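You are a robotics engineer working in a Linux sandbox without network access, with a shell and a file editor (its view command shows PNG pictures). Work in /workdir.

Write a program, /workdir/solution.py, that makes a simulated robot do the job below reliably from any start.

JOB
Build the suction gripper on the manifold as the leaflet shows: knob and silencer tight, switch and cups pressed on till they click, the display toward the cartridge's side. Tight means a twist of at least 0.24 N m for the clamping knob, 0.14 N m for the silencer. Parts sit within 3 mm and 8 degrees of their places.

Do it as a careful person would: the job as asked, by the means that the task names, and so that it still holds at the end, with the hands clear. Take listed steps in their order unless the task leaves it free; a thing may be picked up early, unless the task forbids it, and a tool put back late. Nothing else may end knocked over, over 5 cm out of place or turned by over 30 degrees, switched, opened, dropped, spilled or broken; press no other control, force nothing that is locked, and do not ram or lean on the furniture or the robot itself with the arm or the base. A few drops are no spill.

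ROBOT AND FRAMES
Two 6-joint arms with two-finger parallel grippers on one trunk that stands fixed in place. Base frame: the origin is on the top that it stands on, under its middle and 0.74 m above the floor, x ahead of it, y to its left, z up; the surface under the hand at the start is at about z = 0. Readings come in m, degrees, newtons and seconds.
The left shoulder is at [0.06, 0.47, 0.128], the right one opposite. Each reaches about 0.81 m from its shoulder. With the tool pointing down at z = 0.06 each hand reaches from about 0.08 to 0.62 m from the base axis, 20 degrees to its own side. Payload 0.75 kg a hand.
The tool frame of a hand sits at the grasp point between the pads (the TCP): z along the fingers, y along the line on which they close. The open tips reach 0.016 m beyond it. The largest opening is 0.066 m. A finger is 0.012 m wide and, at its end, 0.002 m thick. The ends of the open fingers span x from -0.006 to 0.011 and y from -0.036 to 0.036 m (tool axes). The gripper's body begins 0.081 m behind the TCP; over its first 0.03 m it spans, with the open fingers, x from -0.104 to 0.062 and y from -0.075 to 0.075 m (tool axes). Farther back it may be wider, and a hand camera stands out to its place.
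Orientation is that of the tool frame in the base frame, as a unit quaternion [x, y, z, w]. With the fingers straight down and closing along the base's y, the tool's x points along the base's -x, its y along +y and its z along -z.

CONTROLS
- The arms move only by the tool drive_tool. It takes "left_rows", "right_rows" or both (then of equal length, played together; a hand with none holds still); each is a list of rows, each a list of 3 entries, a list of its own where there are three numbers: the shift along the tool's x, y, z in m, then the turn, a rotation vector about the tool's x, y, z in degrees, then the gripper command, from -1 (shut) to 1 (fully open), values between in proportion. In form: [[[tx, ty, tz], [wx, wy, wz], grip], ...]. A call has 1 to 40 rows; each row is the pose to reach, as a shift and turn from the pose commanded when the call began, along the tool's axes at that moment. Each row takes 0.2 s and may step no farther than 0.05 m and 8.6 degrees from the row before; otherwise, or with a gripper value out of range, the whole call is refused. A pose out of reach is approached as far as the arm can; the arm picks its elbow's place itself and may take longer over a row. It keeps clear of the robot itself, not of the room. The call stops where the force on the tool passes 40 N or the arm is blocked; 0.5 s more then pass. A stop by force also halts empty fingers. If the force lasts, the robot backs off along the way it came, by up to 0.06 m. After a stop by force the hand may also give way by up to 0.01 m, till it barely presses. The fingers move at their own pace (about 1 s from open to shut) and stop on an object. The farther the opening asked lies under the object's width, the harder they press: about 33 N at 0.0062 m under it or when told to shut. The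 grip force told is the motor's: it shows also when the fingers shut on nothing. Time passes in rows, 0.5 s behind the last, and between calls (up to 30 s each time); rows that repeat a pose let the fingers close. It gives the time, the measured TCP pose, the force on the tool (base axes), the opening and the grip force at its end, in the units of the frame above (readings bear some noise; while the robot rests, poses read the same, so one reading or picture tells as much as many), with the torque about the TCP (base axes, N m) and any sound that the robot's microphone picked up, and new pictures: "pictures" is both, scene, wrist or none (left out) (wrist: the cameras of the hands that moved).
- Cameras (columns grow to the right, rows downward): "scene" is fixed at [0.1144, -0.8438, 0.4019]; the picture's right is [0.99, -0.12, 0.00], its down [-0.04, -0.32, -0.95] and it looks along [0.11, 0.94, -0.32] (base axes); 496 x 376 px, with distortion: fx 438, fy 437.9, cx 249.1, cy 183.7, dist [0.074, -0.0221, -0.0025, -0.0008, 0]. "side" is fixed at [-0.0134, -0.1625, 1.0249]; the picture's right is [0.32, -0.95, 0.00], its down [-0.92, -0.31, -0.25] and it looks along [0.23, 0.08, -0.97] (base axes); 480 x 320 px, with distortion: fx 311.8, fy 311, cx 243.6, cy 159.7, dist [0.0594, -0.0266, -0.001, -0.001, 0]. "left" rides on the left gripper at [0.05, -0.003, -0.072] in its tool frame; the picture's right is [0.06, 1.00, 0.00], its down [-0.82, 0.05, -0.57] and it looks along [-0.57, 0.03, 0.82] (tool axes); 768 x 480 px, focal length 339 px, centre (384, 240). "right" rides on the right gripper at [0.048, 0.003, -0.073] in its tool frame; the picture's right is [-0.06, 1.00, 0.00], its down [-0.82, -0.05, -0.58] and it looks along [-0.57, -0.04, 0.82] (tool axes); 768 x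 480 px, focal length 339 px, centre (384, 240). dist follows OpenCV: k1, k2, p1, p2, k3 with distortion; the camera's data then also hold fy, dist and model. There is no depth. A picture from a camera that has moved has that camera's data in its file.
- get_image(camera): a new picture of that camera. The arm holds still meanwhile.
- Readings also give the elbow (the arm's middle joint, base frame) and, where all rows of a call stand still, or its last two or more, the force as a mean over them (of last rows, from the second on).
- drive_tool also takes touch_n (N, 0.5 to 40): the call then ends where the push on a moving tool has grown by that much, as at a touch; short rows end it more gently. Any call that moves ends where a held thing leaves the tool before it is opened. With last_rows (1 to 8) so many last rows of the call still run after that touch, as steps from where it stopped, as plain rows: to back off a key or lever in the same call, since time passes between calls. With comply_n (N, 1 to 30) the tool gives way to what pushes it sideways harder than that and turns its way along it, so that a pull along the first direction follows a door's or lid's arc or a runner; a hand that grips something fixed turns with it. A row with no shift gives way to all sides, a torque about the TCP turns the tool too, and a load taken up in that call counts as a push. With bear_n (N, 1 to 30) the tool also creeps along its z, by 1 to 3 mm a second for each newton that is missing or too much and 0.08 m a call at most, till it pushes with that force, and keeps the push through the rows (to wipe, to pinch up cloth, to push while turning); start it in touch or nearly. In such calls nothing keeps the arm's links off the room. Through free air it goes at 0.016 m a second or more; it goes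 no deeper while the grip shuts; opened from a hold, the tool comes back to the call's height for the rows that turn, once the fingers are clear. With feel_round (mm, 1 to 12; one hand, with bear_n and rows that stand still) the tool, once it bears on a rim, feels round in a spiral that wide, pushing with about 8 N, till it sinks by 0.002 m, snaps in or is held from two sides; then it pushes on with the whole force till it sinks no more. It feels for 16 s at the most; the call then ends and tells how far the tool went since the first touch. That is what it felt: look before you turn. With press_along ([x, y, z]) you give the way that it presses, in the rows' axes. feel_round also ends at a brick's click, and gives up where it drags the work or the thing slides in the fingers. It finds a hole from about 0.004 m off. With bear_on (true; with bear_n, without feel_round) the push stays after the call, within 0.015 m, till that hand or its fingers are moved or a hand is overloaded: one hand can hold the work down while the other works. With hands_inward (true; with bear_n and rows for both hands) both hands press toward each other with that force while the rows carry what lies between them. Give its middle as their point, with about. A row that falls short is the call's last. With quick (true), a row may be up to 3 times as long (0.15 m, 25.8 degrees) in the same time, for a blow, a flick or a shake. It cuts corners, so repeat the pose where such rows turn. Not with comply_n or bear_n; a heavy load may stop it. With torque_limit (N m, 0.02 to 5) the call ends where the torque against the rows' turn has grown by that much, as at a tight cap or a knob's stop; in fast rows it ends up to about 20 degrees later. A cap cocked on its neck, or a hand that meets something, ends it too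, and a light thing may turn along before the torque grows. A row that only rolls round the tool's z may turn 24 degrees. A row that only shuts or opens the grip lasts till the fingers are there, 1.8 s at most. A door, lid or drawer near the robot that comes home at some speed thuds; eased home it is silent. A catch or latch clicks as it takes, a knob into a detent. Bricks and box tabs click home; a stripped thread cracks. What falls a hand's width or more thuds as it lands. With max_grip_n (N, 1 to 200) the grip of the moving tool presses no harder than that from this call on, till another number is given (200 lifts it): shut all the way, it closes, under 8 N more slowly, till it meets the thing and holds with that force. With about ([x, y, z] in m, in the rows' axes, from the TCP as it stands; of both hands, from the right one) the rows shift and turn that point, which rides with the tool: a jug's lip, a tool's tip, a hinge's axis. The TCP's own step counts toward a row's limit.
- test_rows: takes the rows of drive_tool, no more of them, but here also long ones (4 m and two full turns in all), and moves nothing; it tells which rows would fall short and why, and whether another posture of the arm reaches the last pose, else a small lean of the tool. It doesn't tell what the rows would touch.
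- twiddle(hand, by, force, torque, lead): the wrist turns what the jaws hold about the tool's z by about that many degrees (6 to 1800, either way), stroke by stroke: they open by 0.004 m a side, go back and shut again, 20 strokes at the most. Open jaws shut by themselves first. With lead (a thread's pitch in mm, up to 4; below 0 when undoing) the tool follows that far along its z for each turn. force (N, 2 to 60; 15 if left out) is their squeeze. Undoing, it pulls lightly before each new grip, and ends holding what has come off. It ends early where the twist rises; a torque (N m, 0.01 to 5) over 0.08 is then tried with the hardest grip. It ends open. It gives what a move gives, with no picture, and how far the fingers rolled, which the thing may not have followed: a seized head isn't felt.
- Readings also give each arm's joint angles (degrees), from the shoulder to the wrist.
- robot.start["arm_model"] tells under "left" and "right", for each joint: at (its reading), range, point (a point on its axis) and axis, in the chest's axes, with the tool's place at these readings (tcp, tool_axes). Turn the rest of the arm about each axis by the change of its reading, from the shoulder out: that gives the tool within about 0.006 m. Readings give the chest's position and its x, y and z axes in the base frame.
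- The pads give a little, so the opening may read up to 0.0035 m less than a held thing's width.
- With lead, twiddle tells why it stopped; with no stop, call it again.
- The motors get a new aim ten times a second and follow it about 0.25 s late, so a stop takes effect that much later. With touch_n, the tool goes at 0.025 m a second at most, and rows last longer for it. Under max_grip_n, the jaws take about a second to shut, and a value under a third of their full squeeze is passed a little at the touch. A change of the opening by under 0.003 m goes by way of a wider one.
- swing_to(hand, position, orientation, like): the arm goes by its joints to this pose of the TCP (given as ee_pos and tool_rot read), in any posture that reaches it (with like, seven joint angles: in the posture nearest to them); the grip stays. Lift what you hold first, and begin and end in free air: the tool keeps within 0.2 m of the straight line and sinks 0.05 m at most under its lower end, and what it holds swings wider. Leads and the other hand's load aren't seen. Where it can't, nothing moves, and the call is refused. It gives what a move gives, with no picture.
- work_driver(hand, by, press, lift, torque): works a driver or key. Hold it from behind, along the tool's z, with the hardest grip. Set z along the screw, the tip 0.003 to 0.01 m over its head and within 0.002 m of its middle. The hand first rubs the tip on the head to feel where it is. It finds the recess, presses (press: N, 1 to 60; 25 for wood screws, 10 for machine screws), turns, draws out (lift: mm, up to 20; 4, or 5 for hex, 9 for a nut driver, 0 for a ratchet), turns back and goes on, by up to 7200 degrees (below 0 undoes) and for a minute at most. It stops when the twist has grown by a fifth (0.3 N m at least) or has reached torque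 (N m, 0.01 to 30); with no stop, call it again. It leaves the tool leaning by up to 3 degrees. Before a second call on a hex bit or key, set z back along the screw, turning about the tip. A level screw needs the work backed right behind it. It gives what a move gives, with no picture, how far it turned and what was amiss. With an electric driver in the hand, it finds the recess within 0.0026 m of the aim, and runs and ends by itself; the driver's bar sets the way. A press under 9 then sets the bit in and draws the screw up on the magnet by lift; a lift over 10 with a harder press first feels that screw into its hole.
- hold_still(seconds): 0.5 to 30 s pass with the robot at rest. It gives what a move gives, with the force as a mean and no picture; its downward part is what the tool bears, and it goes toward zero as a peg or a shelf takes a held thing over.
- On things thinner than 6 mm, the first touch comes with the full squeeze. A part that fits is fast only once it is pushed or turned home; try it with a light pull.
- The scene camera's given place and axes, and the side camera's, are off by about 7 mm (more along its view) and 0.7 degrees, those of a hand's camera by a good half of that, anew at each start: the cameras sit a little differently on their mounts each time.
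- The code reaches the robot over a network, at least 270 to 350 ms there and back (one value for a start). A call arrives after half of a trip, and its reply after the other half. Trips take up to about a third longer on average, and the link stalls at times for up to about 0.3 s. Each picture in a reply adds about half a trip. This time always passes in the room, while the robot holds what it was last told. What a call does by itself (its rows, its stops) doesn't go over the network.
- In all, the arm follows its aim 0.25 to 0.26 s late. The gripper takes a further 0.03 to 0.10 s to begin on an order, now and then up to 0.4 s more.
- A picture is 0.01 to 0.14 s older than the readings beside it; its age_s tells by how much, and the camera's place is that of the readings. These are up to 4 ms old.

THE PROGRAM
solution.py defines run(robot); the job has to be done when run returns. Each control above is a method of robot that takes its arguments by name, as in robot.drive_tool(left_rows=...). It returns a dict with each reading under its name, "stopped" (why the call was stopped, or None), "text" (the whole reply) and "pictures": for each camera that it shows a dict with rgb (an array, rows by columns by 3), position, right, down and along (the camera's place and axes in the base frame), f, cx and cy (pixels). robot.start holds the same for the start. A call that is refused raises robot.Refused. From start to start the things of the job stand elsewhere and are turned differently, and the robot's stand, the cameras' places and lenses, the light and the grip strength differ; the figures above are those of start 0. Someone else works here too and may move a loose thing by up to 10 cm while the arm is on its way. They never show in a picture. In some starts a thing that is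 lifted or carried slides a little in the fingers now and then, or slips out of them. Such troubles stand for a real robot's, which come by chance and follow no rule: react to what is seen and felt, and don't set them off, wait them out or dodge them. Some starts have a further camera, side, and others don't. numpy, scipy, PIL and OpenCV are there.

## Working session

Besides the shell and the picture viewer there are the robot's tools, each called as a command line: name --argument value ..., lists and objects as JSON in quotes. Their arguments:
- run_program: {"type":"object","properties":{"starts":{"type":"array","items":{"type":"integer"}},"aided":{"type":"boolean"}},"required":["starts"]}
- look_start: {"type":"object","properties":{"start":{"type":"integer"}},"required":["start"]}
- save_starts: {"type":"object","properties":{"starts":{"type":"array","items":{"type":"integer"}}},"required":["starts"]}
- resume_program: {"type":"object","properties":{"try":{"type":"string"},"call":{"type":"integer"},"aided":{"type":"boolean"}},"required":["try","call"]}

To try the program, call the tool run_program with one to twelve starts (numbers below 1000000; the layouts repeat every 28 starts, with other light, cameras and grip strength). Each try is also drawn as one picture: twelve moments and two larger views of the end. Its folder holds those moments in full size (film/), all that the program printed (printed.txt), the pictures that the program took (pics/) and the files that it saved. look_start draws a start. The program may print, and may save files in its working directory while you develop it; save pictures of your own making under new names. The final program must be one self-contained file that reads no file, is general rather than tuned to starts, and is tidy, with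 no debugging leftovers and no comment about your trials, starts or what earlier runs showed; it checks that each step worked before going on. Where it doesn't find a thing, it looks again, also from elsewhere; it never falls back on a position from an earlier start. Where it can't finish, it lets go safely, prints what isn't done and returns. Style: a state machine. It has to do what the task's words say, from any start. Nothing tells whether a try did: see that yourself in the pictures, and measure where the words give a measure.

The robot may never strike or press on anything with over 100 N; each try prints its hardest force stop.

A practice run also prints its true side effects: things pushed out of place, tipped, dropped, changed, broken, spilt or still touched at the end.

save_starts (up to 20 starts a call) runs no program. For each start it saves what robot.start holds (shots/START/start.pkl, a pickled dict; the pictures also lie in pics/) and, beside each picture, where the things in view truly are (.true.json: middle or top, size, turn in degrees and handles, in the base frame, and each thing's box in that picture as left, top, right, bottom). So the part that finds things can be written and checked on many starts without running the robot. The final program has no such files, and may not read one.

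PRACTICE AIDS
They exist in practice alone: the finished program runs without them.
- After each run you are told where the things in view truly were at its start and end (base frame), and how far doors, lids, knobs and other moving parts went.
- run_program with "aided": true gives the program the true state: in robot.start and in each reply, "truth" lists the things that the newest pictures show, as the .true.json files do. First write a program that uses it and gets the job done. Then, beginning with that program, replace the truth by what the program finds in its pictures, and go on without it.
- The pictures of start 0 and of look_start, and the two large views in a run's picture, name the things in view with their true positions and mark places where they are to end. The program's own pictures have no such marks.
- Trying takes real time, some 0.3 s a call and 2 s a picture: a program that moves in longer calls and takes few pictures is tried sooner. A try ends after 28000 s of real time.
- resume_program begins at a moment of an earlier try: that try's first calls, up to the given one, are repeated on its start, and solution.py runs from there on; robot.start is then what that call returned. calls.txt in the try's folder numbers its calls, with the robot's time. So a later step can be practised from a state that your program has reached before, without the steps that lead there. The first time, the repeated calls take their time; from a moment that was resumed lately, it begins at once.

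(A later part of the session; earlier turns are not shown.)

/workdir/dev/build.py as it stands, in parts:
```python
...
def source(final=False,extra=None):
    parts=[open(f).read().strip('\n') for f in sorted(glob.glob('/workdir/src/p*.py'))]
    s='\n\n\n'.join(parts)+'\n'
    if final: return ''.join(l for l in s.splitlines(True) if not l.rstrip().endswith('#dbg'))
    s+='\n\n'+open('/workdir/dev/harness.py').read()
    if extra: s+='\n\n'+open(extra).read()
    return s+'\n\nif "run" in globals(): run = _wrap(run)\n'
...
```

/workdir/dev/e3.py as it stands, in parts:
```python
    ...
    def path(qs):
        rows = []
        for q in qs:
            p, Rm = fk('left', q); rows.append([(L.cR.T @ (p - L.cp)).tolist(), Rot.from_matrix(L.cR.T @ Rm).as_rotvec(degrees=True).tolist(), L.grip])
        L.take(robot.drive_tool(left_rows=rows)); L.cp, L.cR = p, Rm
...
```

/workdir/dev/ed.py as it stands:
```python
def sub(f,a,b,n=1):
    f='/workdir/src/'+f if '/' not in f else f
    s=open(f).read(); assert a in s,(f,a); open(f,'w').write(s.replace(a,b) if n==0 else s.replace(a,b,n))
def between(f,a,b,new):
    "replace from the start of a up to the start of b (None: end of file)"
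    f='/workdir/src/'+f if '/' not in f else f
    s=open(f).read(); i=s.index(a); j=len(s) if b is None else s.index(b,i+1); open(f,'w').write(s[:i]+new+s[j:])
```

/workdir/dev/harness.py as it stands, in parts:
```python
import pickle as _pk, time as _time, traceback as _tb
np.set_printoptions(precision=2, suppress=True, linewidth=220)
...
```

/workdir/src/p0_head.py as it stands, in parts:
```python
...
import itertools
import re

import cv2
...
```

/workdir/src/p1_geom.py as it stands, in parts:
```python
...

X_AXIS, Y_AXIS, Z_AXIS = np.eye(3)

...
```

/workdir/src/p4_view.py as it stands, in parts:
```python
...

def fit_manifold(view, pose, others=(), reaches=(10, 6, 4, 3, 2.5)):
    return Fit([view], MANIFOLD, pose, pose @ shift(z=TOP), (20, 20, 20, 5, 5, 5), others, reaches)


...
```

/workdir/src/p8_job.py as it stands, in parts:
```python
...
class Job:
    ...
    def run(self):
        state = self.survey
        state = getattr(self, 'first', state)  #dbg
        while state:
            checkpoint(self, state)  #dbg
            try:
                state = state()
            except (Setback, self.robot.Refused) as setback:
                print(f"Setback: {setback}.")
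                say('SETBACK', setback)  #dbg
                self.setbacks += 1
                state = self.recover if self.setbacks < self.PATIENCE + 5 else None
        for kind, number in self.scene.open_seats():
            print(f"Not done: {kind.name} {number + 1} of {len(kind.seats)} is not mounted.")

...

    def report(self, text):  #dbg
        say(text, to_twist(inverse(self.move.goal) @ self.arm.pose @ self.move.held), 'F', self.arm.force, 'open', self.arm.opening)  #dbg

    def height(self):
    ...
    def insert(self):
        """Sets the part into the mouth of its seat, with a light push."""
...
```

```bash
cd /workdir && sed -n 268,276p src/p8_job.py && grep -n "X_AXIS" src/*.py dev/harness.py | head; python3 - <<'E'
import sys; sys.path.insert(0,'dev')
from ed import *
sub('p0_head.py','import re\n','')
sub('/workdir/dev/harness.py','import pickle as _pk,','import re, pickle as _pk,')
sub('p1_geom.py','X_AXIS, Y_AXIS, Z_AXIS = np.eye(3)','Y_AXIS, Z_AXIS = np.eye(3)[1:]')
sub('p4_view.py','def fit_manifold(view, pose, others=(), reaches=(10, 6, 4, 3, 2.5)):','def fit_manifold(view, pose, reaches):')
sub('p4_view.py','(20, 20, 20, 5, 5, 5), others, reaches)','(20, 20, 20, 5, 5, 5), (), reaches)')
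sub('p8_job.py','self.setbacks < self.PATIENCE + 5','self.setbacks < 2 * self.PATIENCE')
sub('p8_job.py',"\n\n    def report(self, text):  #dbg","\n    def report(self, text):  #dbg")
E
grep -n "fit_manifold" src/*.py | cut -c1-140; python3 dev/build.py final; awk 'length>100' solution.py; grep -n -B2 -A1 "def height" solution.py; grep -n "dbg\|say(\|note(\|TRUE_" solution.py; python3 -c "import solution"; cp solution.py snap/final026.py; cp -r src snap/src026
```

```text
            if length(miss) < tolerance or self.on_thread():
                return self.insert
        raise Setback(f"the {move.kind.name} did not come in line with its seat")

    def report(self, text):  #dbg
        say(text, to_twist(inverse(self.move.goal) @ self.arm.pose @ self.move.held), 'F', self.arm.force, 'open', self.arm.opening)  #dbg

    def height(self):
        """How far the held part is from its seat, along its way in."""
src/p1_geom.py:3:X_AXIS, Y_AXIS, Z_AXIS = np.eye(3)
src/p4_view.py:305:    fits = [fit_manifold(view, pose, reaches=(8, 8, 6, 4, 3, 2.5))
src/p4_view.py:311:def fit_manifold(view, pose, reaches):
src/p8_job.py:100:                fit = fit_manifold(view, scene.manifold, reaches=(14, 10, 6, 4, 3, 2.5))
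1943 lines
1755-        raise Setback(f"the {move.kind.name} did not come in line with its seat")
1756-
1757:    def height(self):
1758-        """How far the held part is from its seat, along its way in."""
```

run_program --starts '[135,136,137,138,139,140,141,142,143,144,145,146]'

```text
start 135: the program ran to its end; ended at 1336 s after 695 calls; force stops 0; side effects: none; picture: runs/026_start135/film.png
truly, at the start (base frame, m): ejector cartridge middle [0.261, 0.229, 0.01], turned -20.0 degrees; cross plate middle [0.299, 0.367, 0.006], turned 92.0 degrees; spring plunger middle [0.172, -0.304, 0.025], turned 89.0 degrees; spring plunger middle [0.269, -0.058, 0.025], turned -28.0 degrees; spring plunger middle [0.116, -0.021, 0.025], turned -65.0 degrees; spring plunger middle [0.327, -0.219, 0.025], turned -165.0 degrees; clamping knob middle [0.187, 0.014, 0.014], turned 102.0 degrees; silencer middle [-0.037, 0.203, 0.033], turned -56.0 degrees; vacuum switch middle [0.158, 0.074, 0.022], turned -143.0 degrees; suction cup middle [0.154, -0.25, 0.013], turned -149.0 degrees; suction cup middle [0.077, -0.153, 0.013], turned -30.0 degrees; suction cup middle [0.384, -0.146, 0.013], turned -125.0 degrees; suction cup middle [0.165, -0.182, 0.013], turned -154.0 degrees; leaflet middle [0.544, 0.15, 0.133], turned -95.0 degrees; plunger holder middle [0.24, -0.19, 0.008], turned -90.0 degrees; fittings holder middle [0.14, 0.285, 0.012], turned -90.0 degrees
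truly, at the end (base frame, m): ejector cartridge middle [0.26, 0.05, 0.039], turned -90.0 degrees; cross plate middle [0.28, 0.05, 0.064], turned 45.0 degrees; spring plunger middle [0.232, 0.099, 0.082], turned 178.0 degrees; spring plunger middle [0.328, 0.098, 0.082], turned -148.0 degrees; spring plunger middle [0.232, 0.002, 0.082], turned -5.0 degrees; spring plunger middle [0.328, 0.001, 0.082], turned 179.0 degrees; clamping knob middle [0.28, 0.05, 0.084], turned 88.0 degrees; silencer middle [0.28, -0.003, 0.083], turned -26.0 degrees; vacuum switch middle [0.28, 0.103, 0.071], turned -90.0 degrees; suction cup middle [0.232, 0.002, 0.112], turned -179.0 degrees; suction cup middle [0.328, 0.098, 0.112], turned 30.0 degrees; suction cup middle [0.328, 0.001, 0.112], turned -125.0 degrees; suction cup middle [0.232, 0.099, 0.112], turned -154.0 degrees; fittings holder middle [0.14, 0.285, 0.012], turned -90.0 degrees; plunger holder middle [0.24, -0.19, 0.008], turned -90.0 degrees; leaflet middle [0.544, 0.15, 0.133], turned -95.0 degrees

start 136: the program ran to its end; ended at 1339 s after 735 calls; force stops 0; side effects: none; picture: runs/026_start136/film.png
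truly, at the start (base frame, m): ejector cartridge middle [0.267, 0.191, 0.01], turned 60.0 degrees; cross plate middle [0.423, 0.351, 0.006], turned 15.0 degrees; spring plunger middle [0.46, -0.046, 0.025], turned 56.0 degrees; spring plunger middle [0.145, -0.227, 0.025], turned -151.0 degrees; spring plunger middle [0.451, 0.188, 0.025], turned 126.0 degrees; spring plunger middle [0.246, 0.116, 0.025], turned 52.0 degrees; clamping knob middle [0.125, 0.263, 0.014], turned 76.0 degrees; silencer middle [0.141, 0.352, 0.033], turned -83.0 degrees; vacuum switch middle [0.059, 0.221, 0.022], turned 165.0 degrees; suction cup middle [0.363, 0.056, 0.013], turned -98.0 degrees; suction cup middle [0.275, 0.021, 0.013], turned 83.0 degrees; suction cup middle [0.09, 0.135, 0.013], turned -27.0 degrees; suction cup middle [0.313, -0.273, 0.013], turned 178.0 degrees; plunger holder middle [0.34, -0.09, 0.008], turned -90.0 degrees; fittings holder middle [0.24, 0.385, 0.012], turned -90.0 degrees; leaflet middle [0.639, 0.071, 0.133], turned -92.0 degrees
truly, at the end (base frame, m): ejector cartridge middle [0.36, 0.15, 0.039], turned -90.0 degrees; cross plate middle [0.38, 0.15, 0.064], turned -45.0 degrees; spring plunger middle [0.332, 0.198, 0.082], turned 61.0 degrees; spring plunger middle [0.331, 0.102, 0.082], turned 165.0 degrees; spring plunger middle [0.427, 0.102, 0.082], turned 129.0 degrees; spring plunger middle [0.428, 0.198, 0.082], turned 83.0 degrees; clamping knob middle [0.38, 0.15, 0.084], turned 79.0 degrees; silencer middle [0.38, 0.097, 0.083], turned 113.0 degrees; vacuum switch middle [0.38, 0.203, 0.071], turned -90.0 degrees; suction cup middle [0.332, 0.198, 0.112], turned 142.0 degrees; suction cup middle [0.427, 0.102, 0.112], turned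 100.0 degrees; suction cup middle [0.428, 0.198, 0.112], turned 18.0 degrees; suction cup middle [0.331, 0.102, 0.112], turned -154.0 degrees; fittings holder middle [0.24, 0.385, 0.012], turned -90.0 degrees; plunger holder middle [0.34, -0.09, 0.008], turned -90.0 degrees

start 137: the program ran to its end; ended at 1463 s after 786 calls; force stops 0; side effects: none; picture: runs/026_start137/film.png
truly, at the start (base frame, m): ejector cartridge middle [0.425, 0.163, 0.01], turned 32.0 degrees; cross plate middle [0.442, 0.265, 0.006], turned -76.0 degrees; spring plunger middle [0.47, -0.199, 0.025], turned 154.0 degrees; spring plunger middle [0.274, -0.099, 0.025], turned -17.0 degrees; spring plunger middle [0.531, 0.088, 0.025], turned 151.0 degrees; spring plunger middle [0.413, -0.212, 0.025], turned 145.0 degrees; clamping knob middle [0.497, -0.066, 0.014], turned 11.0 degrees; silencer middle [0.158, 0.126, 0.033], turned 47.0 degrees; vacuum switch middle [0.152, 0.378, 0.022], turned 119.0 degrees; suction cup middle [0.207, -0.157, 0.013], turned -135.0 degrees; suction cup middle [0.212, 0.083, 0.013], turned -172.0 degrees; suction cup middle [0.24, -0.337, 0.013], turned 150.0 degrees; suction cup middle [0.524, -0.144, 0.013], turned -99.0 degrees; fittings holder middle [0.24, 0.285, 0.012], turned -90.0 degrees; plunger holder middle [0.34, -0.19, 0.008], turned -90.0 degrees; leaflet middle [0.662, 0.151, 0.133], turned -90.0 degrees
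truly, at the end (base frame, m): ejector cartridge middle [0.36, 0.05, 0.039], turned -89.0 degrees; cross plate middle [0.38, 0.05, 0.064], turned -135.0 degrees; spring plunger middle [0.428, 0.002, 0.082], turned 139.0 degrees; spring plunger middle [0.428, 0.099, 0.082], turned 12.0 degrees; spring plunger middle [0.332, 0.098, 0.082], turned -180.0 degrees; spring plunger middle [0.332, 0.002, 0.082], turned 146.0 degrees; clamping knob middle [0.38, 0.05, 0.084], turned 65.0 degrees; silencer middle [0.38, -0.003, 0.083], turned 32.0 degrees; vacuum switch middle [0.38, 0.103, 0.071], turned -90.0 degrees; suction cup middle [0.428, 0.002, 0.112], turned -151.0 degrees; suction cup middle [0.428, 0.099, 0.112], turned -144.0 degrees; suction cup middle [0.332, 0.002, 0.112], turned 135.0 degrees; suction cup middle [0.332, 0.098, 0.112], turned -70.0 degrees; fittings holder middle [0.24, 0.285, 0.012], turned -90.0 degrees; plunger holder middle [0.34, -0.19, 0.008], turned -90.0 degrees
Setback: the switch did not find its way in.
Setback: the switch did not find its way in.

start 138: the program ran to its end; ended at 1306 s after 680 calls; force stops 0; side effects: none; picture: runs/026_start138/film.png
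truly, at the start (base frame, m): ejector cartridge middle [0.228, 0.305, 0.01], turned 106.0 degrees; cross plate middle [0.494, 0.459, 0.006], turned 95.0 degrees; spring plunger middle [0.173, 0.036, 0.025], turned -126.0 degrees; spring plunger middle [0.334, -0.263, 0.025], turned 87.0 degrees; spring plunger middle [0.46, 0.046, 0.025], turned 94.0 degrees; spring plunger middle [0.151, 0.087, 0.025], turned 136.0 degrees; clamping knob middle [0.317, 0.241, 0.014], turned -167.0 degrees; silencer middle [0.267, 0.151, 0.033], turned -165.0 degrees; vacuum switch middle [0.364, 0.471, 0.022], turned -5.0 degrees; suction cup middle [0.396, 0.059, 0.013], turned -76.0 degrees; suction cup middle [0.116, -0.133, 0.013], turned -178.0 degrees; suction cup middle [0.403, -0.013, 0.013], turned -176.0 degrees; suction cup middle [0.4, -0.088, 0.013], turned -174.0 degrees; plunger holder middle [0.34, -0.09, 0.008], turned -90.0 degrees; fittings holder middle [0.176, 0.398, 0.012], turned -84.0 degrees; leaflet middle [0.607, 0.062, 0.133], turned -86.0 degrees
truly, at the end (base frame, m): ejector cartridge middle [0.36, 0.15, 0.039], turned -90.0 degrees; cross plate middle [0.38, 0.15, 0.064], turned 45.0 degrees; spring plunger middle [0.428, 0.102, 0.082], turned -66.0 degrees; spring plunger middle [0.332, 0.103, 0.082], turned 100.0 degrees; spring plunger middle [0.332, 0.199, 0.082], turned -149.0 degrees; spring plunger middle [0.428, 0.198, 0.082], turned -179.0 degrees; clamping knob middle [0.38, 0.15, 0.084], turned 179.0 degrees; silencer middle [0.38, 0.097, 0.083], turned -179.0 degrees; vacuum switch middle [0.38, 0.203, 0.071], turned -91.0 degrees; suction cup middle [0.428, 0.198, 0.112], turned -32.0 degrees; suction cup middle [0.428, 0.102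, 0.112], turned -118.0 degrees; suction cup middle [0.332, 0.199, 0.112], turned 153.0 degrees; suction cup middle [0.332, 0.103, 0.112], turned 171.0 degrees; fittings holder middle [0.176, 0.398, 0.012], turned -84.0 degrees; plunger holder middle [0.34, -0.09, 0.008], turned -90.0 degrees

start 139: the program ran to its end; ended at 1299 s after 682 calls; force stops 0; side effects: none; picture: runs/026_start139/film.png
truly, at the start (base frame, m): ejector cartridge middle [0.333, 0.34, 0.01], turned -46.0 degrees; cross plate middle [0.419, 0.33, 0.006], turned -175.0 degrees; spring plunger middle [0.265, -0.195, 0.025], turned 124.0 degrees; spring plunger middle [0.466, 0.142, 0.025], turned 168.0 degrees; spring plunger middle [0.105, -0.186, 0.025], turned 14.0 degrees; spring plunger middle [0.289, -0.108, 0.025], turned 159.0 degrees; clamping knob middle [0.179, -0.038, 0.014], turned -27.0 degrees; silencer middle [0.16, 0.251, 0.033], turned -176.0 degrees; vacuum switch middle [0.327, 0.187, 0.022], turned 161.0 degrees; suction cup middle [0.426, -0.095, 0.013], turned -70.0 degrees; suction cup middle [0.068, -0.314, 0.013], turned -41.0 degrees; suction cup middle [0.207, 0.065, 0.013], turned -163.0 degrees; suction cup middle [0.286, -0.39, 0.013], turned 177.0 degrees; plunger holder middle [0.34, -0.19, 0.008], turned -90.0 degrees; fittings holder middle [0.243, 0.332, 0.012], turned -93.0 degrees; leaflet middle [0.643, 0.028, 0.133], turned -95.0 degrees
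truly, at the end (base frame, m): ejector cartridge middle [0.36, 0.05, 0.039], turned 90.0 degrees; cross plate middle [0.38, 0.05, 0.064], turned 135.0 degrees; spring plunger middle [0.332, 0.002, 0.082], turned 108.0 degrees; spring plunger middle [0.429, 0.098, 0.082], turned -147.0 degrees; spring plunger middle [0.332, 0.099, 0.082], turned -2.0 degrees; spring plunger middle [0.428, 0.003, 0.082], turned 112.0 degrees; clamping knob middle [0.38, 0.05, 0.084], turned -94.0 degrees; silencer middle [0.38, -0.003, 0.083], turned 153.0 degrees; vacuum switch middle [0.38, 0.103, 0.071], turned -91.0 degrees; suction cup middle [0.428, 0.003, 0.112], turned -57.0 degrees; suction cup middle [0.332, 0.002, 0.112], turned 17.0 degrees; suction cup middle [0.429, 0.098, 0.112], turned -133.0 degrees; suction cup middle [0.332, 0.099, 0.112], turned 161.0 degrees; fittings holder middle [0.243, 0.332, 0.012], turned -93.0 degrees; plunger holder middle [0.34, -0.19, 0.008], turned -90.0 degrees

start 140: the program ran to its end; ended at 1306 s after 685 calls; force stops 0; side effects: none; picture: runs/026_start140/film.png
truly, at the start (base frame, m): ejector cartridge middle [0.282, 0.19, 0.01], turned 74.0 degrees; cross plate middle [0.368, 0.269, 0.006], turned -20.0 degrees; spring plunger middle [0.187, -0.094, 0.025], turned -108.0 degrees; spring plunger middle [0.241, -0.284, 0.025], turned 173.0 degrees; spring plunger middle [0.379, -0.309, 0.025], turned -121.0 degrees; spring plunger middle [0.11, -0.068, 0.025], turned 43.0 degrees; clamping knob middle [0.192, -0.329, 0.014], turned -107.0 degrees; silencer middle [0.325, 0.131, 0.033], turned 67.0 degrees; vacuum switch middle [0.175, 0.36, 0.014], turned -7.0 degrees; suction cup middle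 [0.401, 0.004, 0.013], turned -135.0 degrees; suction cup middle [0.1, 0.083, 0.013], turned 19.0 degrees; suction cup middle [0.247, -0.109, 0.013], turned -89.0 degrees; suction cup middle [0.417, -0.096, 0.013], turned -95.0 degrees; plunger holder middle [0.29, -0.24, 0.008], turned -90.0 degrees; fittings holder middle [0.192, 0.24, 0.012], turned -102.0 degrees; leaflet middle [0.585, 0.034, 0.133], turned -90.0 degrees
truly, at the end (base frame, m): ejector cartridge middle [0.31, 0.0, 0.039], turned -90.0 degrees; cross plate middle [0.33, 0.0, 0.064], turned -45.0 degrees; spring plunger middle [0.379, 0.048, 0.082], turned -78.0 degrees; spring plunger middle [0.377, -0.048, 0.082], turned 157.0 degrees; spring plunger middle [0.282, 0.049, 0.082], turned -104.0 degrees; spring plunger middle [0.282, -0.047, 0.082], turned 120.0 degrees; clamping knob middle [0.33, 0.0, 0.084], turned 89.0 degrees; silencer middle [0.33, -0.053, 0.083], turned 37.0 degrees; vacuum switch middle [0.33, 0.053, 0.071], turned -91.0 degrees; suction cup middle [0.379, 0.048, 0.112], turned 165.0 degrees; suction cup middle [0.282, 0.049, 0.112], turned 35.0 degrees; suction cup middle [0.377, -0.048, 0.112], turned -120.0 degrees; suction cup middle [0.282, -0.047, 0.112], turned -155.0 degrees; plunger holder middle [0.29, -0.24, 0.008], turned -90.0 degrees; fittings holder middle [0.192, 0.24, 0.012], turned -102.0 degrees

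start 141: the program ran to its end; ended at 1446 s after 783 calls; force stops 0; side effects: none; picture: runs/026_start141/film.png
truly, at the start (base frame, m): ejector cartridge middle [0.121, 0.206, 0.01], turned 25.0 degrees; cross plate middle [0.4, 0.314, 0.006], turned 94.0 degrees; spring plunger middle [0.255, -0.039, 0.025], turned -171.0 degrees; spring plunger middle [0.467, 0.181, 0.025], turned 133.0 degrees; spring plunger middle [0.455, 0.009, 0.025], turned 122.0 degrees; spring plunger middle [0.412, -0.037, 0.025], turned -85.0 degrees; clamping knob middle [0.161, -0.13, 0.014], turned -98.0 degrees; silencer middle [0.483, 0.057, 0.033], turned 71.0 degrees; vacuum switch middle [0.303, 0.071, 0.012], turned 21.0 degrees; suction cup middle [0.193, -0.301, 0.013], turned 148.0 degrees; suction cup middle [0.392, 0.14, 0.013], turned 148.0 degrees; suction cup middle [0.138, 0.074, 0.013], turned 74.0 degrees; suction cup middle [0.462, -0.128, 0.013], turned -5.0 degrees; plunger holder middle [0.34, -0.19, 0.008], turned -90.0 degrees; fittings holder middle [0.24, 0.285, 0.012], turned -90.0 degrees; leaflet middle [0.616, 0.05, 0.133], turned -89.0 degrees
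truly, at the end (base frame, m): ejector cartridge middle [0.359, 0.05, 0.039], turned -90.0 degrees; cross plate middle [0.38, 0.05, 0.064], turned 45.0 degrees; spring plunger middle [0.428, 0.098, 0.082], turned -142.0 degrees; spring plunger middle [0.332, 0.098, 0.082], turned 102.0 degrees; spring plunger middle [0.427, 0.002, 0.082], turned 93.0 degrees; spring plunger middle [0.331, 0.002, 0.082], turned -129.0 degrees; clamping knob middle [0.38, 0.05, 0.084], turned 29.0 degrees; silencer middle [0.38, -0.003, 0.083], turned 86.0 degrees; vacuum switch middle [0.38, 0.103, 0.071], turned -90.0 degrees; suction cup middle [0.331, 0.002, 0.112], turned 179.0 degrees; suction cup middle [0.428, 0.098, 0.112], turned -174.0 degrees; suction cup middle [0.332, 0.098, 0.112], turned 90.0 degrees; suction cup middle [0.427, 0.002, 0.112], turned -4.0 degrees; fittings holder middle [0.24, 0.285, 0.012], turned -90.0 degrees; plunger holder middle [0.34, -0.19, 0.008], turned -90.0 degrees

start 142: the program ran to its end; ended at 1388 s after 715 calls; force stops 0; side effects: none; picture: runs/026_start142/film.png
truly, at the start (base frame, m): ejector cartridge middle [0.246, 0.332, 0.017], turned 81.0 degrees; cross plate middle [0.46, 0.344, 0.006], turned 78.0 degrees; spring plunger middle [0.251, 0.086, 0.025], turned 67.0 degrees; spring plunger middle [0.144, 0.202, 0.025], turned -128.0 degrees; spring plunger middle [0.107, -0.303, 0.025], turned -46.0 degrees; spring plunger middle [0.424, -0.119, 0.025], turned -152.0 degrees; clamping knob middle [0.089, 0.101, 0.014], turned -176.0 degrees; silencer middle [0.282, 0.485, 0.033], turned -41.0 degrees; vacuum switch middle [0.114, 0.026, 0.022], turned -95.0 degrees; suction cup middle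 [0.422, 0.21, 0.013], turned -17.0 degrees; suction cup middle [0.245, -0.286, 0.013], turned -131.0 degrees; suction cup middle [0.193, 0.044, 0.013], turned 49.0 degrees; suction cup middle [0.221, -0.161, 0.013], turned -59.0 degrees; fittings holder middle [0.177, 0.325, 0.012], turned -77.0 degrees; plunger holder middle [0.29, -0.14, 0.008], turned -90.0 degrees
truly, at the end (base frame, m): ejector cartridge middle [0.31, 0.1, 0.039], turned -90.0 degrees; cross plate middle [0.33, 0.1, 0.064], turned 44.0 degrees; spring plunger middle [0.281, 0.053, 0.082], turned -8.0 degrees; spring plunger middle [0.378, 0.148, 0.082], turned -102.0 degrees; spring plunger middle [0.282, 0.149, 0.082], turned 58.0 degrees; spring plunger middle [0.378, 0.052, 0.082], turned -166.0 degrees; clamping knob middle [0.33, 0.1, 0.084], turned 65.0 degrees; silencer middle [0.33, 0.047, 0.083], turned -102.0 degrees; vacuum switch middle [0.33, 0.153, 0.071], turned -90.0 degrees; suction cup middle [0.282, 0.149, 0.112], turned 26.0 degrees; suction cup middle [0.281, 0.053, 0.112], turned -132.0 degrees; suction cup middle [0.378, 0.148, 0.112], turned 78.0 degrees; suction cup middle [0.378, 0.052, 0.112], turned -62.0 degrees; fittings holder middle [0.177, 0.325, 0.012], turned -77.0 degrees; plunger holder middle [0.29, -0.14, 0.008], turned -90.0 degrees
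Setback: the left arm stopped short.
Setback: the cup is not where it was.

start 143: the program ran to its end; ended at 1632 s after 947 calls; force stops 0; side effects: none; picture: runs/026_start143/film.png
truly, at the start (base frame, m): ejector cartridge middle [0.237, 0.282, 0.01], turned 13.0 degrees; cross plate middle [0.454, 0.175, 0.006], turned 175.0 degrees; spring plunger middle [0.296, -0.138, 0.025], turned -16.0 degrees; spring plunger middle [0.522, 0.028, 0.025], turned -15.0 degrees; spring plunger middle [0.492, -0.045, 0.025], turned -35.0 degrees; spring plunger middle [0.478, -0.221, 0.025], turned 151.0 degrees; clamping knob middle [0.134, -0.051, 0.014], turned -114.0 degrees; silencer middle [0.416, 0.336, 0.033], turned 120.0 degrees; vacuum switch middle [0.221, 0.125, 0.022], turned -171.0 degrees; suction cup middle [0.17, -0.318, 0.013], turned -115.0 degrees; suction cup middle [0.365, 0.013, 0.013], turned 22.0 degrees; suction cup middle [0.463, -0.117, 0.013], turned 23.0 degrees; suction cup middle [0.31, -0.396, 0.013], turned -73.0 degrees; fittings holder middle [0.297, 0.212, 0.012], turned -93.0 degrees; plunger holder middle [0.39, -0.24, 0.008], turned -90.0 degrees; leaflet middle [0.698, -0.023, 0.133], turned -89.0 degrees
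truly, at the end (base frame, m): ejector cartridge middle [0.41, 0.0, 0.039], turned -91.0 degrees; cross plate middle [0.43, 0.0, 0.064], turned 137.0 degrees; spring plunger middle [0.384, -0.049, 0.082], turned -59.0 degrees; spring plunger middle [0.476, 0.05, 0.082], turned 2.0 degrees; spring plunger middle [0.38, 0.046, 0.082], turned 57.0 degrees; spring plunger middle [0.48, -0.046, 0.082], turned 139.0 degrees; clamping knob middle [0.43, 0.0, 0.084], turned -66.0 degrees; silencer middle [0.43, -0.053, 0.083], turned 63.0 degrees; vacuum switch middle [0.43, 0.053, 0.071], turned -90.0 degrees; suction cup middle [0.384, -0.049, 0.112], turned -8.0 degrees; suction cup middle [0.476, 0.05, 0.112], turned -21.0 degrees; suction cup middle [0.38, 0.046, 0.112], turned 26.0 degrees; suction cup middle [0.48, -0.046, 0.112], turned -41.0 degrees; plunger holder middle [0.39, -0.24, 0.008], turned -90.0 degrees; fittings holder middle [0.299, 0.211, 0.012], turned -94.0 degrees
Setback: the knob did not find its way in.

start 144: the program ran to its end; ended at 1280 s after 706 calls; force stops 0; side effects: none; picture: runs/026_start144/film.png
truly, at the start (base frame, m): ejector cartridge middle [0.28, 0.152, 0.01], turned 102.0 degrees; cross plate middle [0.301, 0.327, 0.006], turned -87.0 degrees; spring plunger middle [0.163, -0.084, 0.025], turned 118.0 degrees; spring plunger middle [0.105, 0.086, 0.025], turned 12.0 degrees; spring plunger middle [0.053, -0.148, 0.025], turned 55.0 degrees; spring plunger middle [0.313, -0.347, 0.025], turned 112.0 degrees; clamping knob middle [0.022, -0.219, 0.014], turned 19.0 degrees; silencer middle [0.047, 0.143, 0.033], turned 18.0 degrees; vacuum switch middle [0.007, 0.283, 0.022], turned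 94.0 degrees; suction cup middle [0.2, 0.14, 0.013], turned 132.0 degrees; suction cup middle [0.106, 0.144, 0.013], turned 162.0 degrees; suction cup middle [0.213, 0.022, 0.013], turned 83.0 degrees; suction cup middle [0.372, -0.154, 0.013], turned -92.0 degrees; plunger holder middle [0.24, -0.19, 0.008], turned -90.0 degrees; leaflet middle [0.556, 0.07, 0.133], turned -87.0 degrees; fittings holder middle [0.14, 0.285, 0.012], turned -90.0 degrees
truly, at the end (base frame, m): ejector cartridge middle [0.26, 0.05, 0.039], turned -90.0 degrees; cross plate middle [0.28, 0.05, 0.064], turned -135.0 degrees; spring plunger middle [0.329, 0.098, 0.082], turned 164.0 degrees; spring plunger middle [0.232, 0.099, 0.082], turned 36.0 degrees; spring plunger middle [0.328, 0.002, 0.082], turned -6.0 degrees; spring plunger middle [0.232, 0.002, 0.082], turned 112.0 degrees; clamping knob middle [0.28, 0.05, 0.084], turned -176.0 degrees; silencer middle [0.28, -0.003, 0.083], turned 63.0 degrees; vacuum switch middle [0.28, 0.103, 0.071], turned -90.0 degrees; suction cup middle [0.232, 0.099, 0.112], turned 146.0 degrees; suction cup middle [0.329, 0.098, 0.112], turned 176.0 degrees; suction cup middle [0.328, 0.002, 0.112], turned 126.0 degrees; suction cup middle [0.232, 0.002, 0.112], turned -93.0 degrees; fittings holder middle [0.14, 0.285, 0.012], turned -90.0 degrees; plunger holder middle [0.24, -0.19, 0.008], turned -90.0 degrees
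Setback: the switch did not find its way in.
Setback: the plunger did not find its way in.

start 145: the program ran to its end; ended at 1421 s after 783 calls; force stops 0; side effects: none; picture: runs/026_start145/film.png
truly, at the start (base frame, m): ejector cartridge middle [0.338, 0.304, 0.01], turned 152.0 degrees; cross plate middle [0.435, 0.274, 0.006], turned 100.0 degrees; spring plunger middle [0.094, -0.225, 0.025], turned -163.0 degrees; spring plunger middle [0.362, -0.007, 0.025], turned -27.0 degrees; spring plunger middle [0.472, -0.398, 0.025], turned 78.0 degrees; spring plunger middle [0.327, -0.171, 0.025], turned 93.0 degrees; clamping knob middle [0.254, 0.037, 0.014], turned -8.0 degrees; silencer middle [0.258, -0.022, 0.033], turned 38.0 degrees; vacuum switch middle [0.194, 0.126, 0.012], turned 81.0 degrees; suction cup middle [0.496, -0.295, 0.013], turned -158.0 degrees; suction cup middle [0.148, -0.011, 0.013], turned 171.0 degrees; suction cup middle [0.118, -0.287, 0.013], turned -29.0 degrees; suction cup middle [0.22, -0.263, 0.013], turned 76.0 degrees; fittings holder middle [0.253, 0.246, 0.012], turned -101.0 degrees; plunger holder middle [0.39, -0.24, 0.008], turned -90.0 degrees; leaflet middle [0.696, 0.068, 0.133], turned -87.0 degrees
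truly, at the end (base frame, m): ejector cartridge middle [0.41, 0.0, 0.039], turned 90.0 degrees; cross plate middle [0.43, 0.0, 0.064], turned 46.0 degrees; spring plunger middle [0.381, 0.047, 0.082], turned -176.0 degrees; spring plunger middle [0.477, 0.049, 0.082], turned 64.0 degrees; spring plunger middle [0.383, -0.049, 0.082], turned 93.0 degrees; spring plunger middle [0.479, -0.047, 0.082], turned 66.0 degrees; clamping knob middle [0.43, 0.0, 0.084], turned -22.0 degrees; silencer middle [0.43, -0.053, 0.083], turned -7.0 degrees; vacuum switch middle [0.43, 0.053, 0.071], turned -90.0 degrees; suction cup middle [0.479, -0.047, 0.112], turned -143.0 degrees; suction cup middle [0.477, 0.049, 0.112], turned -156.0 degrees; suction cup middle [0.383, -0.049, 0.112], turned -12.0 degrees; suction cup middle [0.381, 0.047, 0.112], turned 77.0 degrees; plunger holder middle [0.39, -0.24, 0.008], turned -90.0 degrees; fittings holder middle [0.25, 0.246, 0.012], turned -99.0 degrees
Setback: the cross plate is not where it was.

start 146: the program ran to its end; ended at 1314 s after 676 calls; force stops 0; side effects: none; picture: runs/026_start146/film.png
truly, at the start (base frame, m): ejector cartridge middle [0.307, 0.195, 0.01], turned -78.0 degrees; cross plate middle [0.375, 0.369, 0.006], turned 178.0 degrees; spring plunger middle [0.482, -0.007, 0.025], turned -9.0 degrees; spring plunger middle [0.385, 0.136, 0.025], turned 51.0 degrees; spring plunger middle [0.265, -0.029, 0.025], turned -102.0 degrees; spring plunger middle [0.164, -0.242, 0.025], turned 26.0 degrees; clamping knob middle [0.099, 0.074, 0.014], turned -50.0 degrees; silencer middle [0.43, 0.226, 0.033], turned -6.0 degrees; vacuum switch middle [0.274, 0.092, 0.022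], turned 6.0 degrees; suction cup middle [0.171, -0.186, 0.013], turned -128.0 degrees; suction cup middle [0.499, -0.107, 0.013], turned 121.0 degrees; suction cup middle [0.453, -0.197, 0.013], turned -86.0 degrees; suction cup middle [0.273, -0.301, 0.013], turned 14.0 degrees; plunger holder middle [0.34, -0.19, 0.008], turned -90.0 degrees; fittings holder middle [0.231, 0.288, 0.012], turned -90.0 degrees; leaflet middle [0.651, 0.105, 0.133], turned -91.0 degrees
truly, at the end (base frame, m): ejector cartridge middle [0.36, 0.05, 0.039], turned -90.0 degrees; cross plate middle [0.38, 0.05, 0.064], turned 135.0 degrees; spring plunger middle [0.332, 0.002, 0.082], turned -53.0 degrees; spring plunger middle [0.428, 0.098, 0.082], turned 98.0 degrees; spring plunger middle [0.429, 0.002, 0.082], turned -148.0 degrees; spring plunger middle [0.332, 0.098, 0.082], turned 71.0 degrees; clamping knob middle [0.38, 0.05, 0.084], turned -152.0 degrees; silencer middle [0.38, -0.003, 0.083], turned -36.0 degrees; vacuum switch middle [0.38, 0.103, 0.071], turned -90.0 degrees; suction cup middle [0.428, 0.098, 0.112], turned -98.0 degrees; suction cup middle [0.332, 0.098, 0.112], turned 137.0 degrees; suction cup middle [0.429, 0.002, 0.112], turned -71.0 degrees; suction cup middle [0.332, 0.002, 0.112], turned 13.0 degrees; fittings holder middle [0.23, 0.287, 0.012], turned -91.0 degrees; plunger holder middle [0.34, -0.19, 0.008], turned -90.0 degrees
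```

View /workdir/runs/026_start139/film.png

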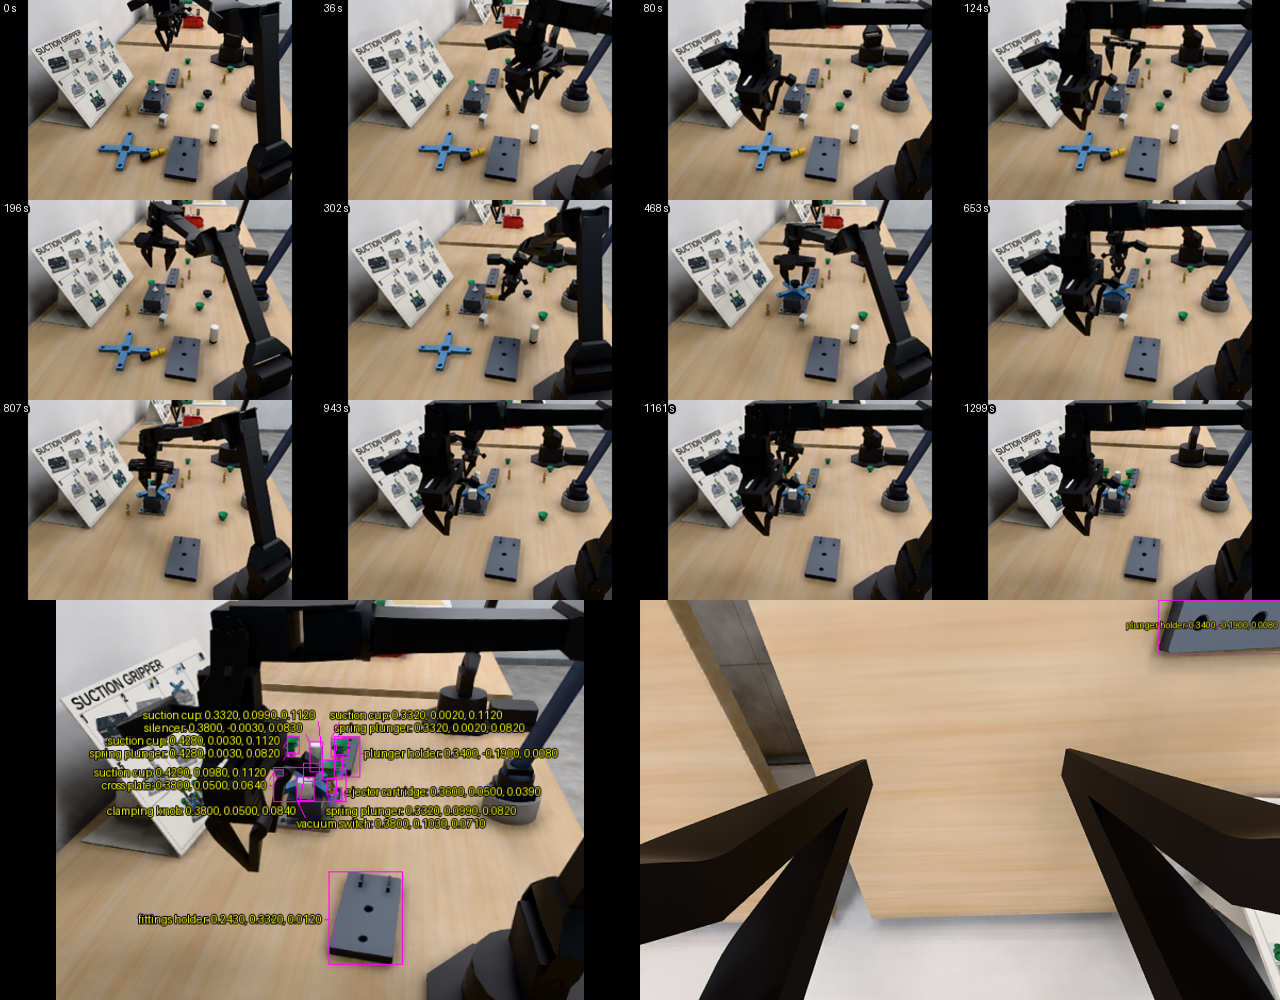

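```bash
cd /workdir; ls runs/026_start142 runs/026_start142/film; head -5 runs/026_start142/calls.txt | cut -c1-400; grep -n -i "stop\|reach" runs/026_start142/calls.txt | cut -c1-300 | head -20
```

```text
runs/026_start142:
calls.txt
film
film.png
pics
printed.txt
solution.py

runs/026_start142/film:
00_0s.png
01_36s.png
02_87s.png
03_133s.png
04_189s.png
05_336s.png
06_467s.png
07_722s.png
08_843s.png
09_989s.png
10_1221s.png
11_1388s.png
1 1.4 s drive_tool
2 2.4 s swing_to
3 4.1 s drive_tool
4 5.5 s drive_tool
5 6.8 s swing_to
```

```bash
cd /workdir && ls runs/026_start142/pics | wc -l; ls runs/026_start142/pics | tail -4; cat > dev/ends.py <<'E'
import sys,glob,cv2,numpy as np
T=[]
for d in sorted(glob.glob(f'/workdir/runs/{sys.argv[1]}_*')):
    f=sorted(glob.glob(d+'/pics/*.png')+glob.glob(d+'/pics/*.jpg'))[-int(sys.argv[2]) if len(sys.argv)>2 else -2]
    im=cv2.imread(f)[0:240,234:534]; im=cv2.resize(im,None,fx=1.5,fy=1.5,interpolation=cv2.INTER_CUBIC)
    cv2.putText(im,d[-3:]+' '+f.split('/')[-1],(5,20),0,.6,(0,0,255),2); T.append(im)
while len(T)%4: T.append(T[0]*0)
cv2.imwrite(f'/workdir/v/ends{sys.argv[1]}.png',np.vstack([np.hstack(T[i:i+4]) for i in range(0,len(T),4)]))
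E
python3 dev/ends.py 026; awk '{print $4}' runs/026_start142/calls.txt | sort | uniq -c; awk 'NF>4' runs/026_start142/calls.txt | head
```

```text
330
772_right.json
772_right.png
774_right.json
774_right.png
    691 drive_tool
     24 swing_to
```

View /workdir/v/ends026.png

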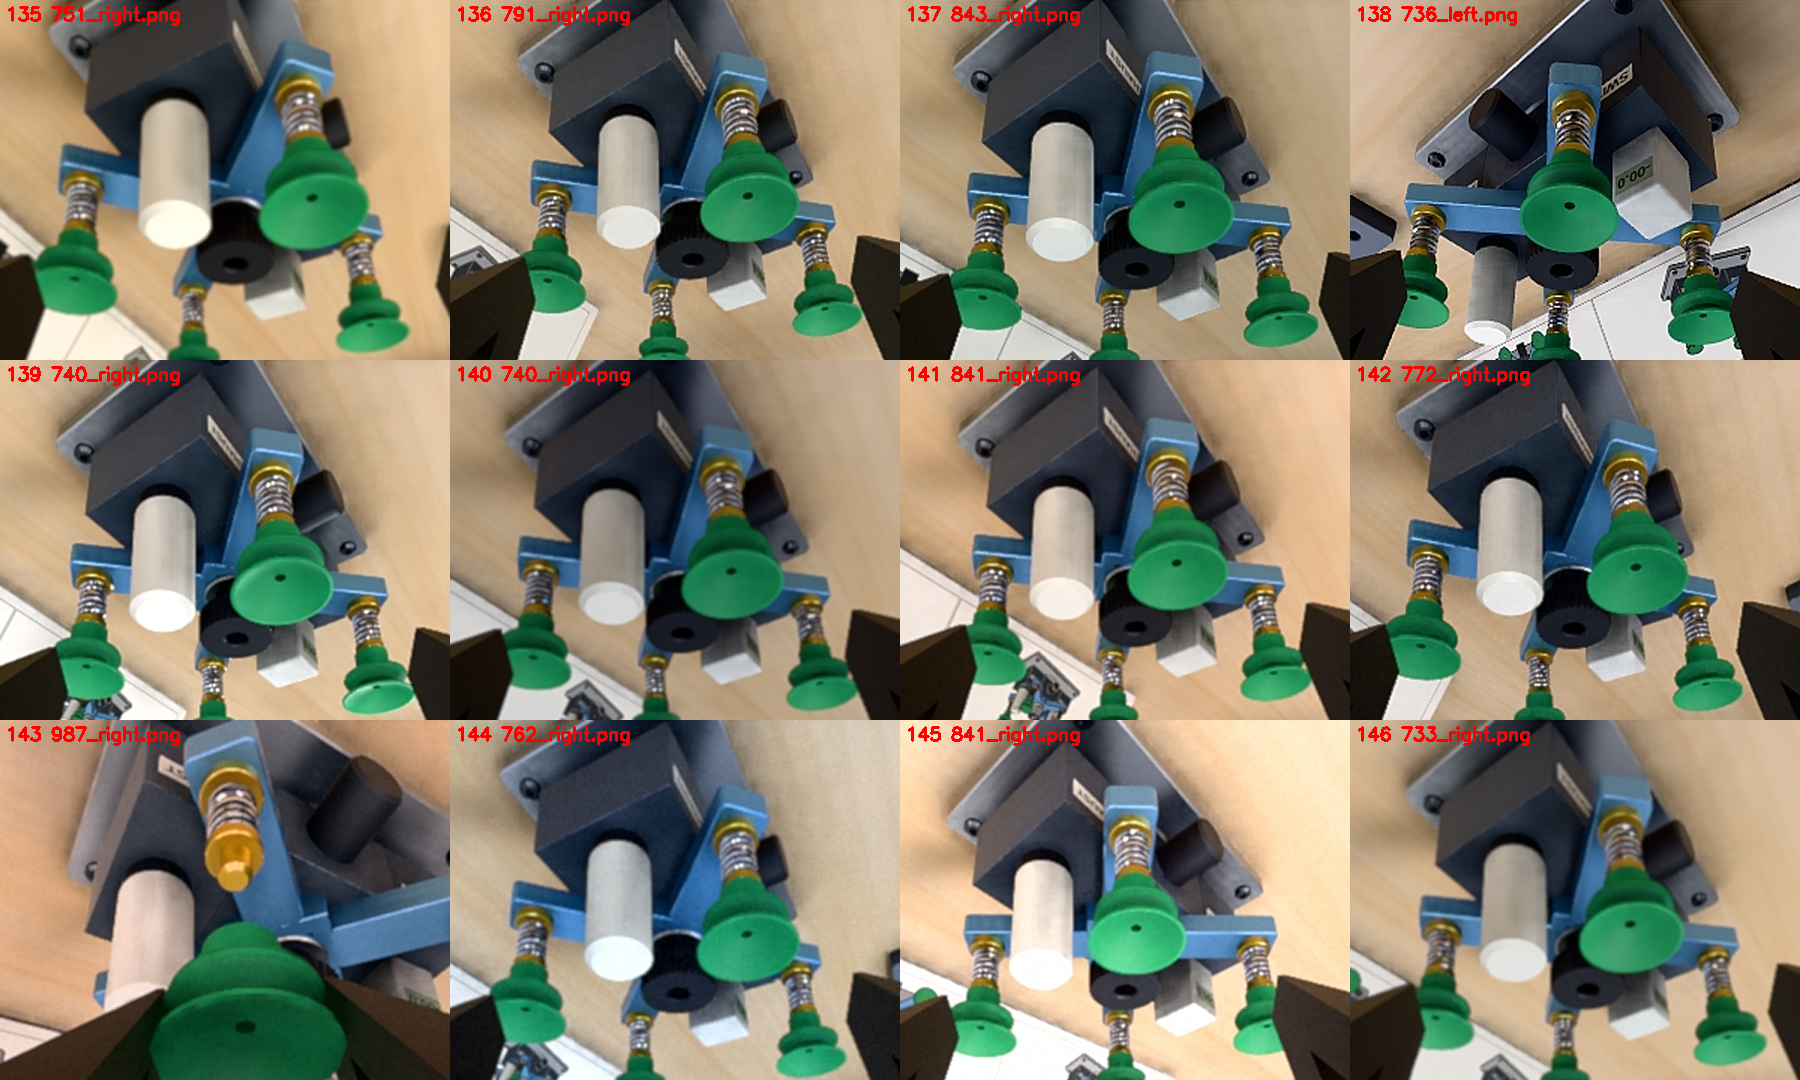

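```bash
cd /workdir && sed -i "s#+glob.glob(d+'/pics/\*.jpg'))#,key=lambda f:int(f.split('/')[-1].split('_')[0]))#" dev/ends.py && python3 dev/ends.py 026 && python3 -c "
import cv2; im=cv2.imread('v/ends026.png'); cv2.imwrite('v/e143.png',im[720:,:450])"; grep swing runs/026_start142/calls.txt | tr '\n' ';'; echo; cat runs/026_start142/pics/772_right.json | head -c 700; echo; ls runs/026_start142/pics | grep png | sort -n | sed 's/.png//; s/_left/L/; s/_right/R/' | tr '\n' ' '
```

```text
2 2.4 s swing_to;5 6.8 s swing_to;29 57.4 s swing_to;52 109.0 s swing_to;72 156.7 s swing_to;91 230.3 s swing_to;116 276.6 s swing_to;132 304.8 s swing_to;144 338.4 s swing_to;171 390.9 s swing_to;212 460.1 s swing_to;239 504.6 s swing_to;309 657.7 s swing_to;393 824.5 s swing_to;399 838.1 s swing_to;427 886.1 s swing_to;456 934.6 s swing_to;493 990.2 s swing_to;526 1044.5 s swing_to;563 1114.0 s swing_to;593 1169.4 s swing_to;613 1215.6 s swing_to;641 1265.2 s swing_to;673 1316.8 s swing_to;
{"position": [0.2377, -0.081, 0.241], "right": [-0.9003, 0.4351, 0.007], "down": [0.1772, 0.3517, 0.9191], "along": [0.3976, 0.8288, -0.3938], "f": 339.4, "cx": 384.0, "cy": 240.0, "age_s": 0.127}
000L 000R 000_scene 000_side 008L 013L 016L 018L 021L 023L 026L 029L 031L 034L 040R 045R 048R 050R 053R 055R 058R 061R 063R 066R 072R 074R 077R 079R 082R 084R 087R 089R 097L 099L 102L 104L 107L 109L 111L 114L 120R 124R 126R 129R 133R 142R 148L 152L 154L 157L 167L 170L 172L 174L 181R 184R 186R 191R 195R 204R 211L 214L 216L 219L 224L 227L 249L 253L 257L 259L 262L 265L 267L 278L 282L 285L 287L 291L 294L 296L 353L 357L 360L 362L 365L 368L 371L 441L 445L 447L 451L 455L 457L 460L 463L 465L 476L 481L 484L 486L 489L 492L 494L 505L 511R 514R 516R 519R 522R 525R 544R 549R 552R 554R 557R 560R 563R 578R 584R 587R 589R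 592R 596R 598R 609R 612R 614R 616R 621L 624L 627L 630L 633L 635L 647L 652R 655R 660R 662R 664R 666R 673L 676L 678L 681L 684L 686L 697L 701L 704L 706L 709L 713L 715L 729L 734R 737R 739R 742R 745R 747R 768R 770R 772R 774R 
```

View /workdir/v/e143.png

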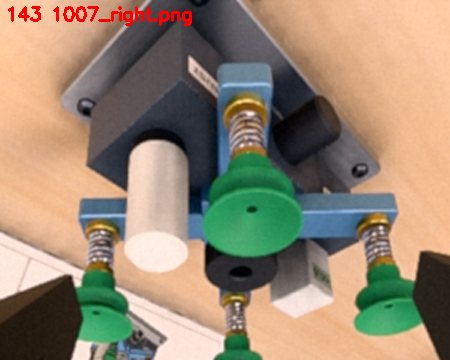

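```bash
cd /workdir && python3 dev/build.py
```

```text
2046 lines
```

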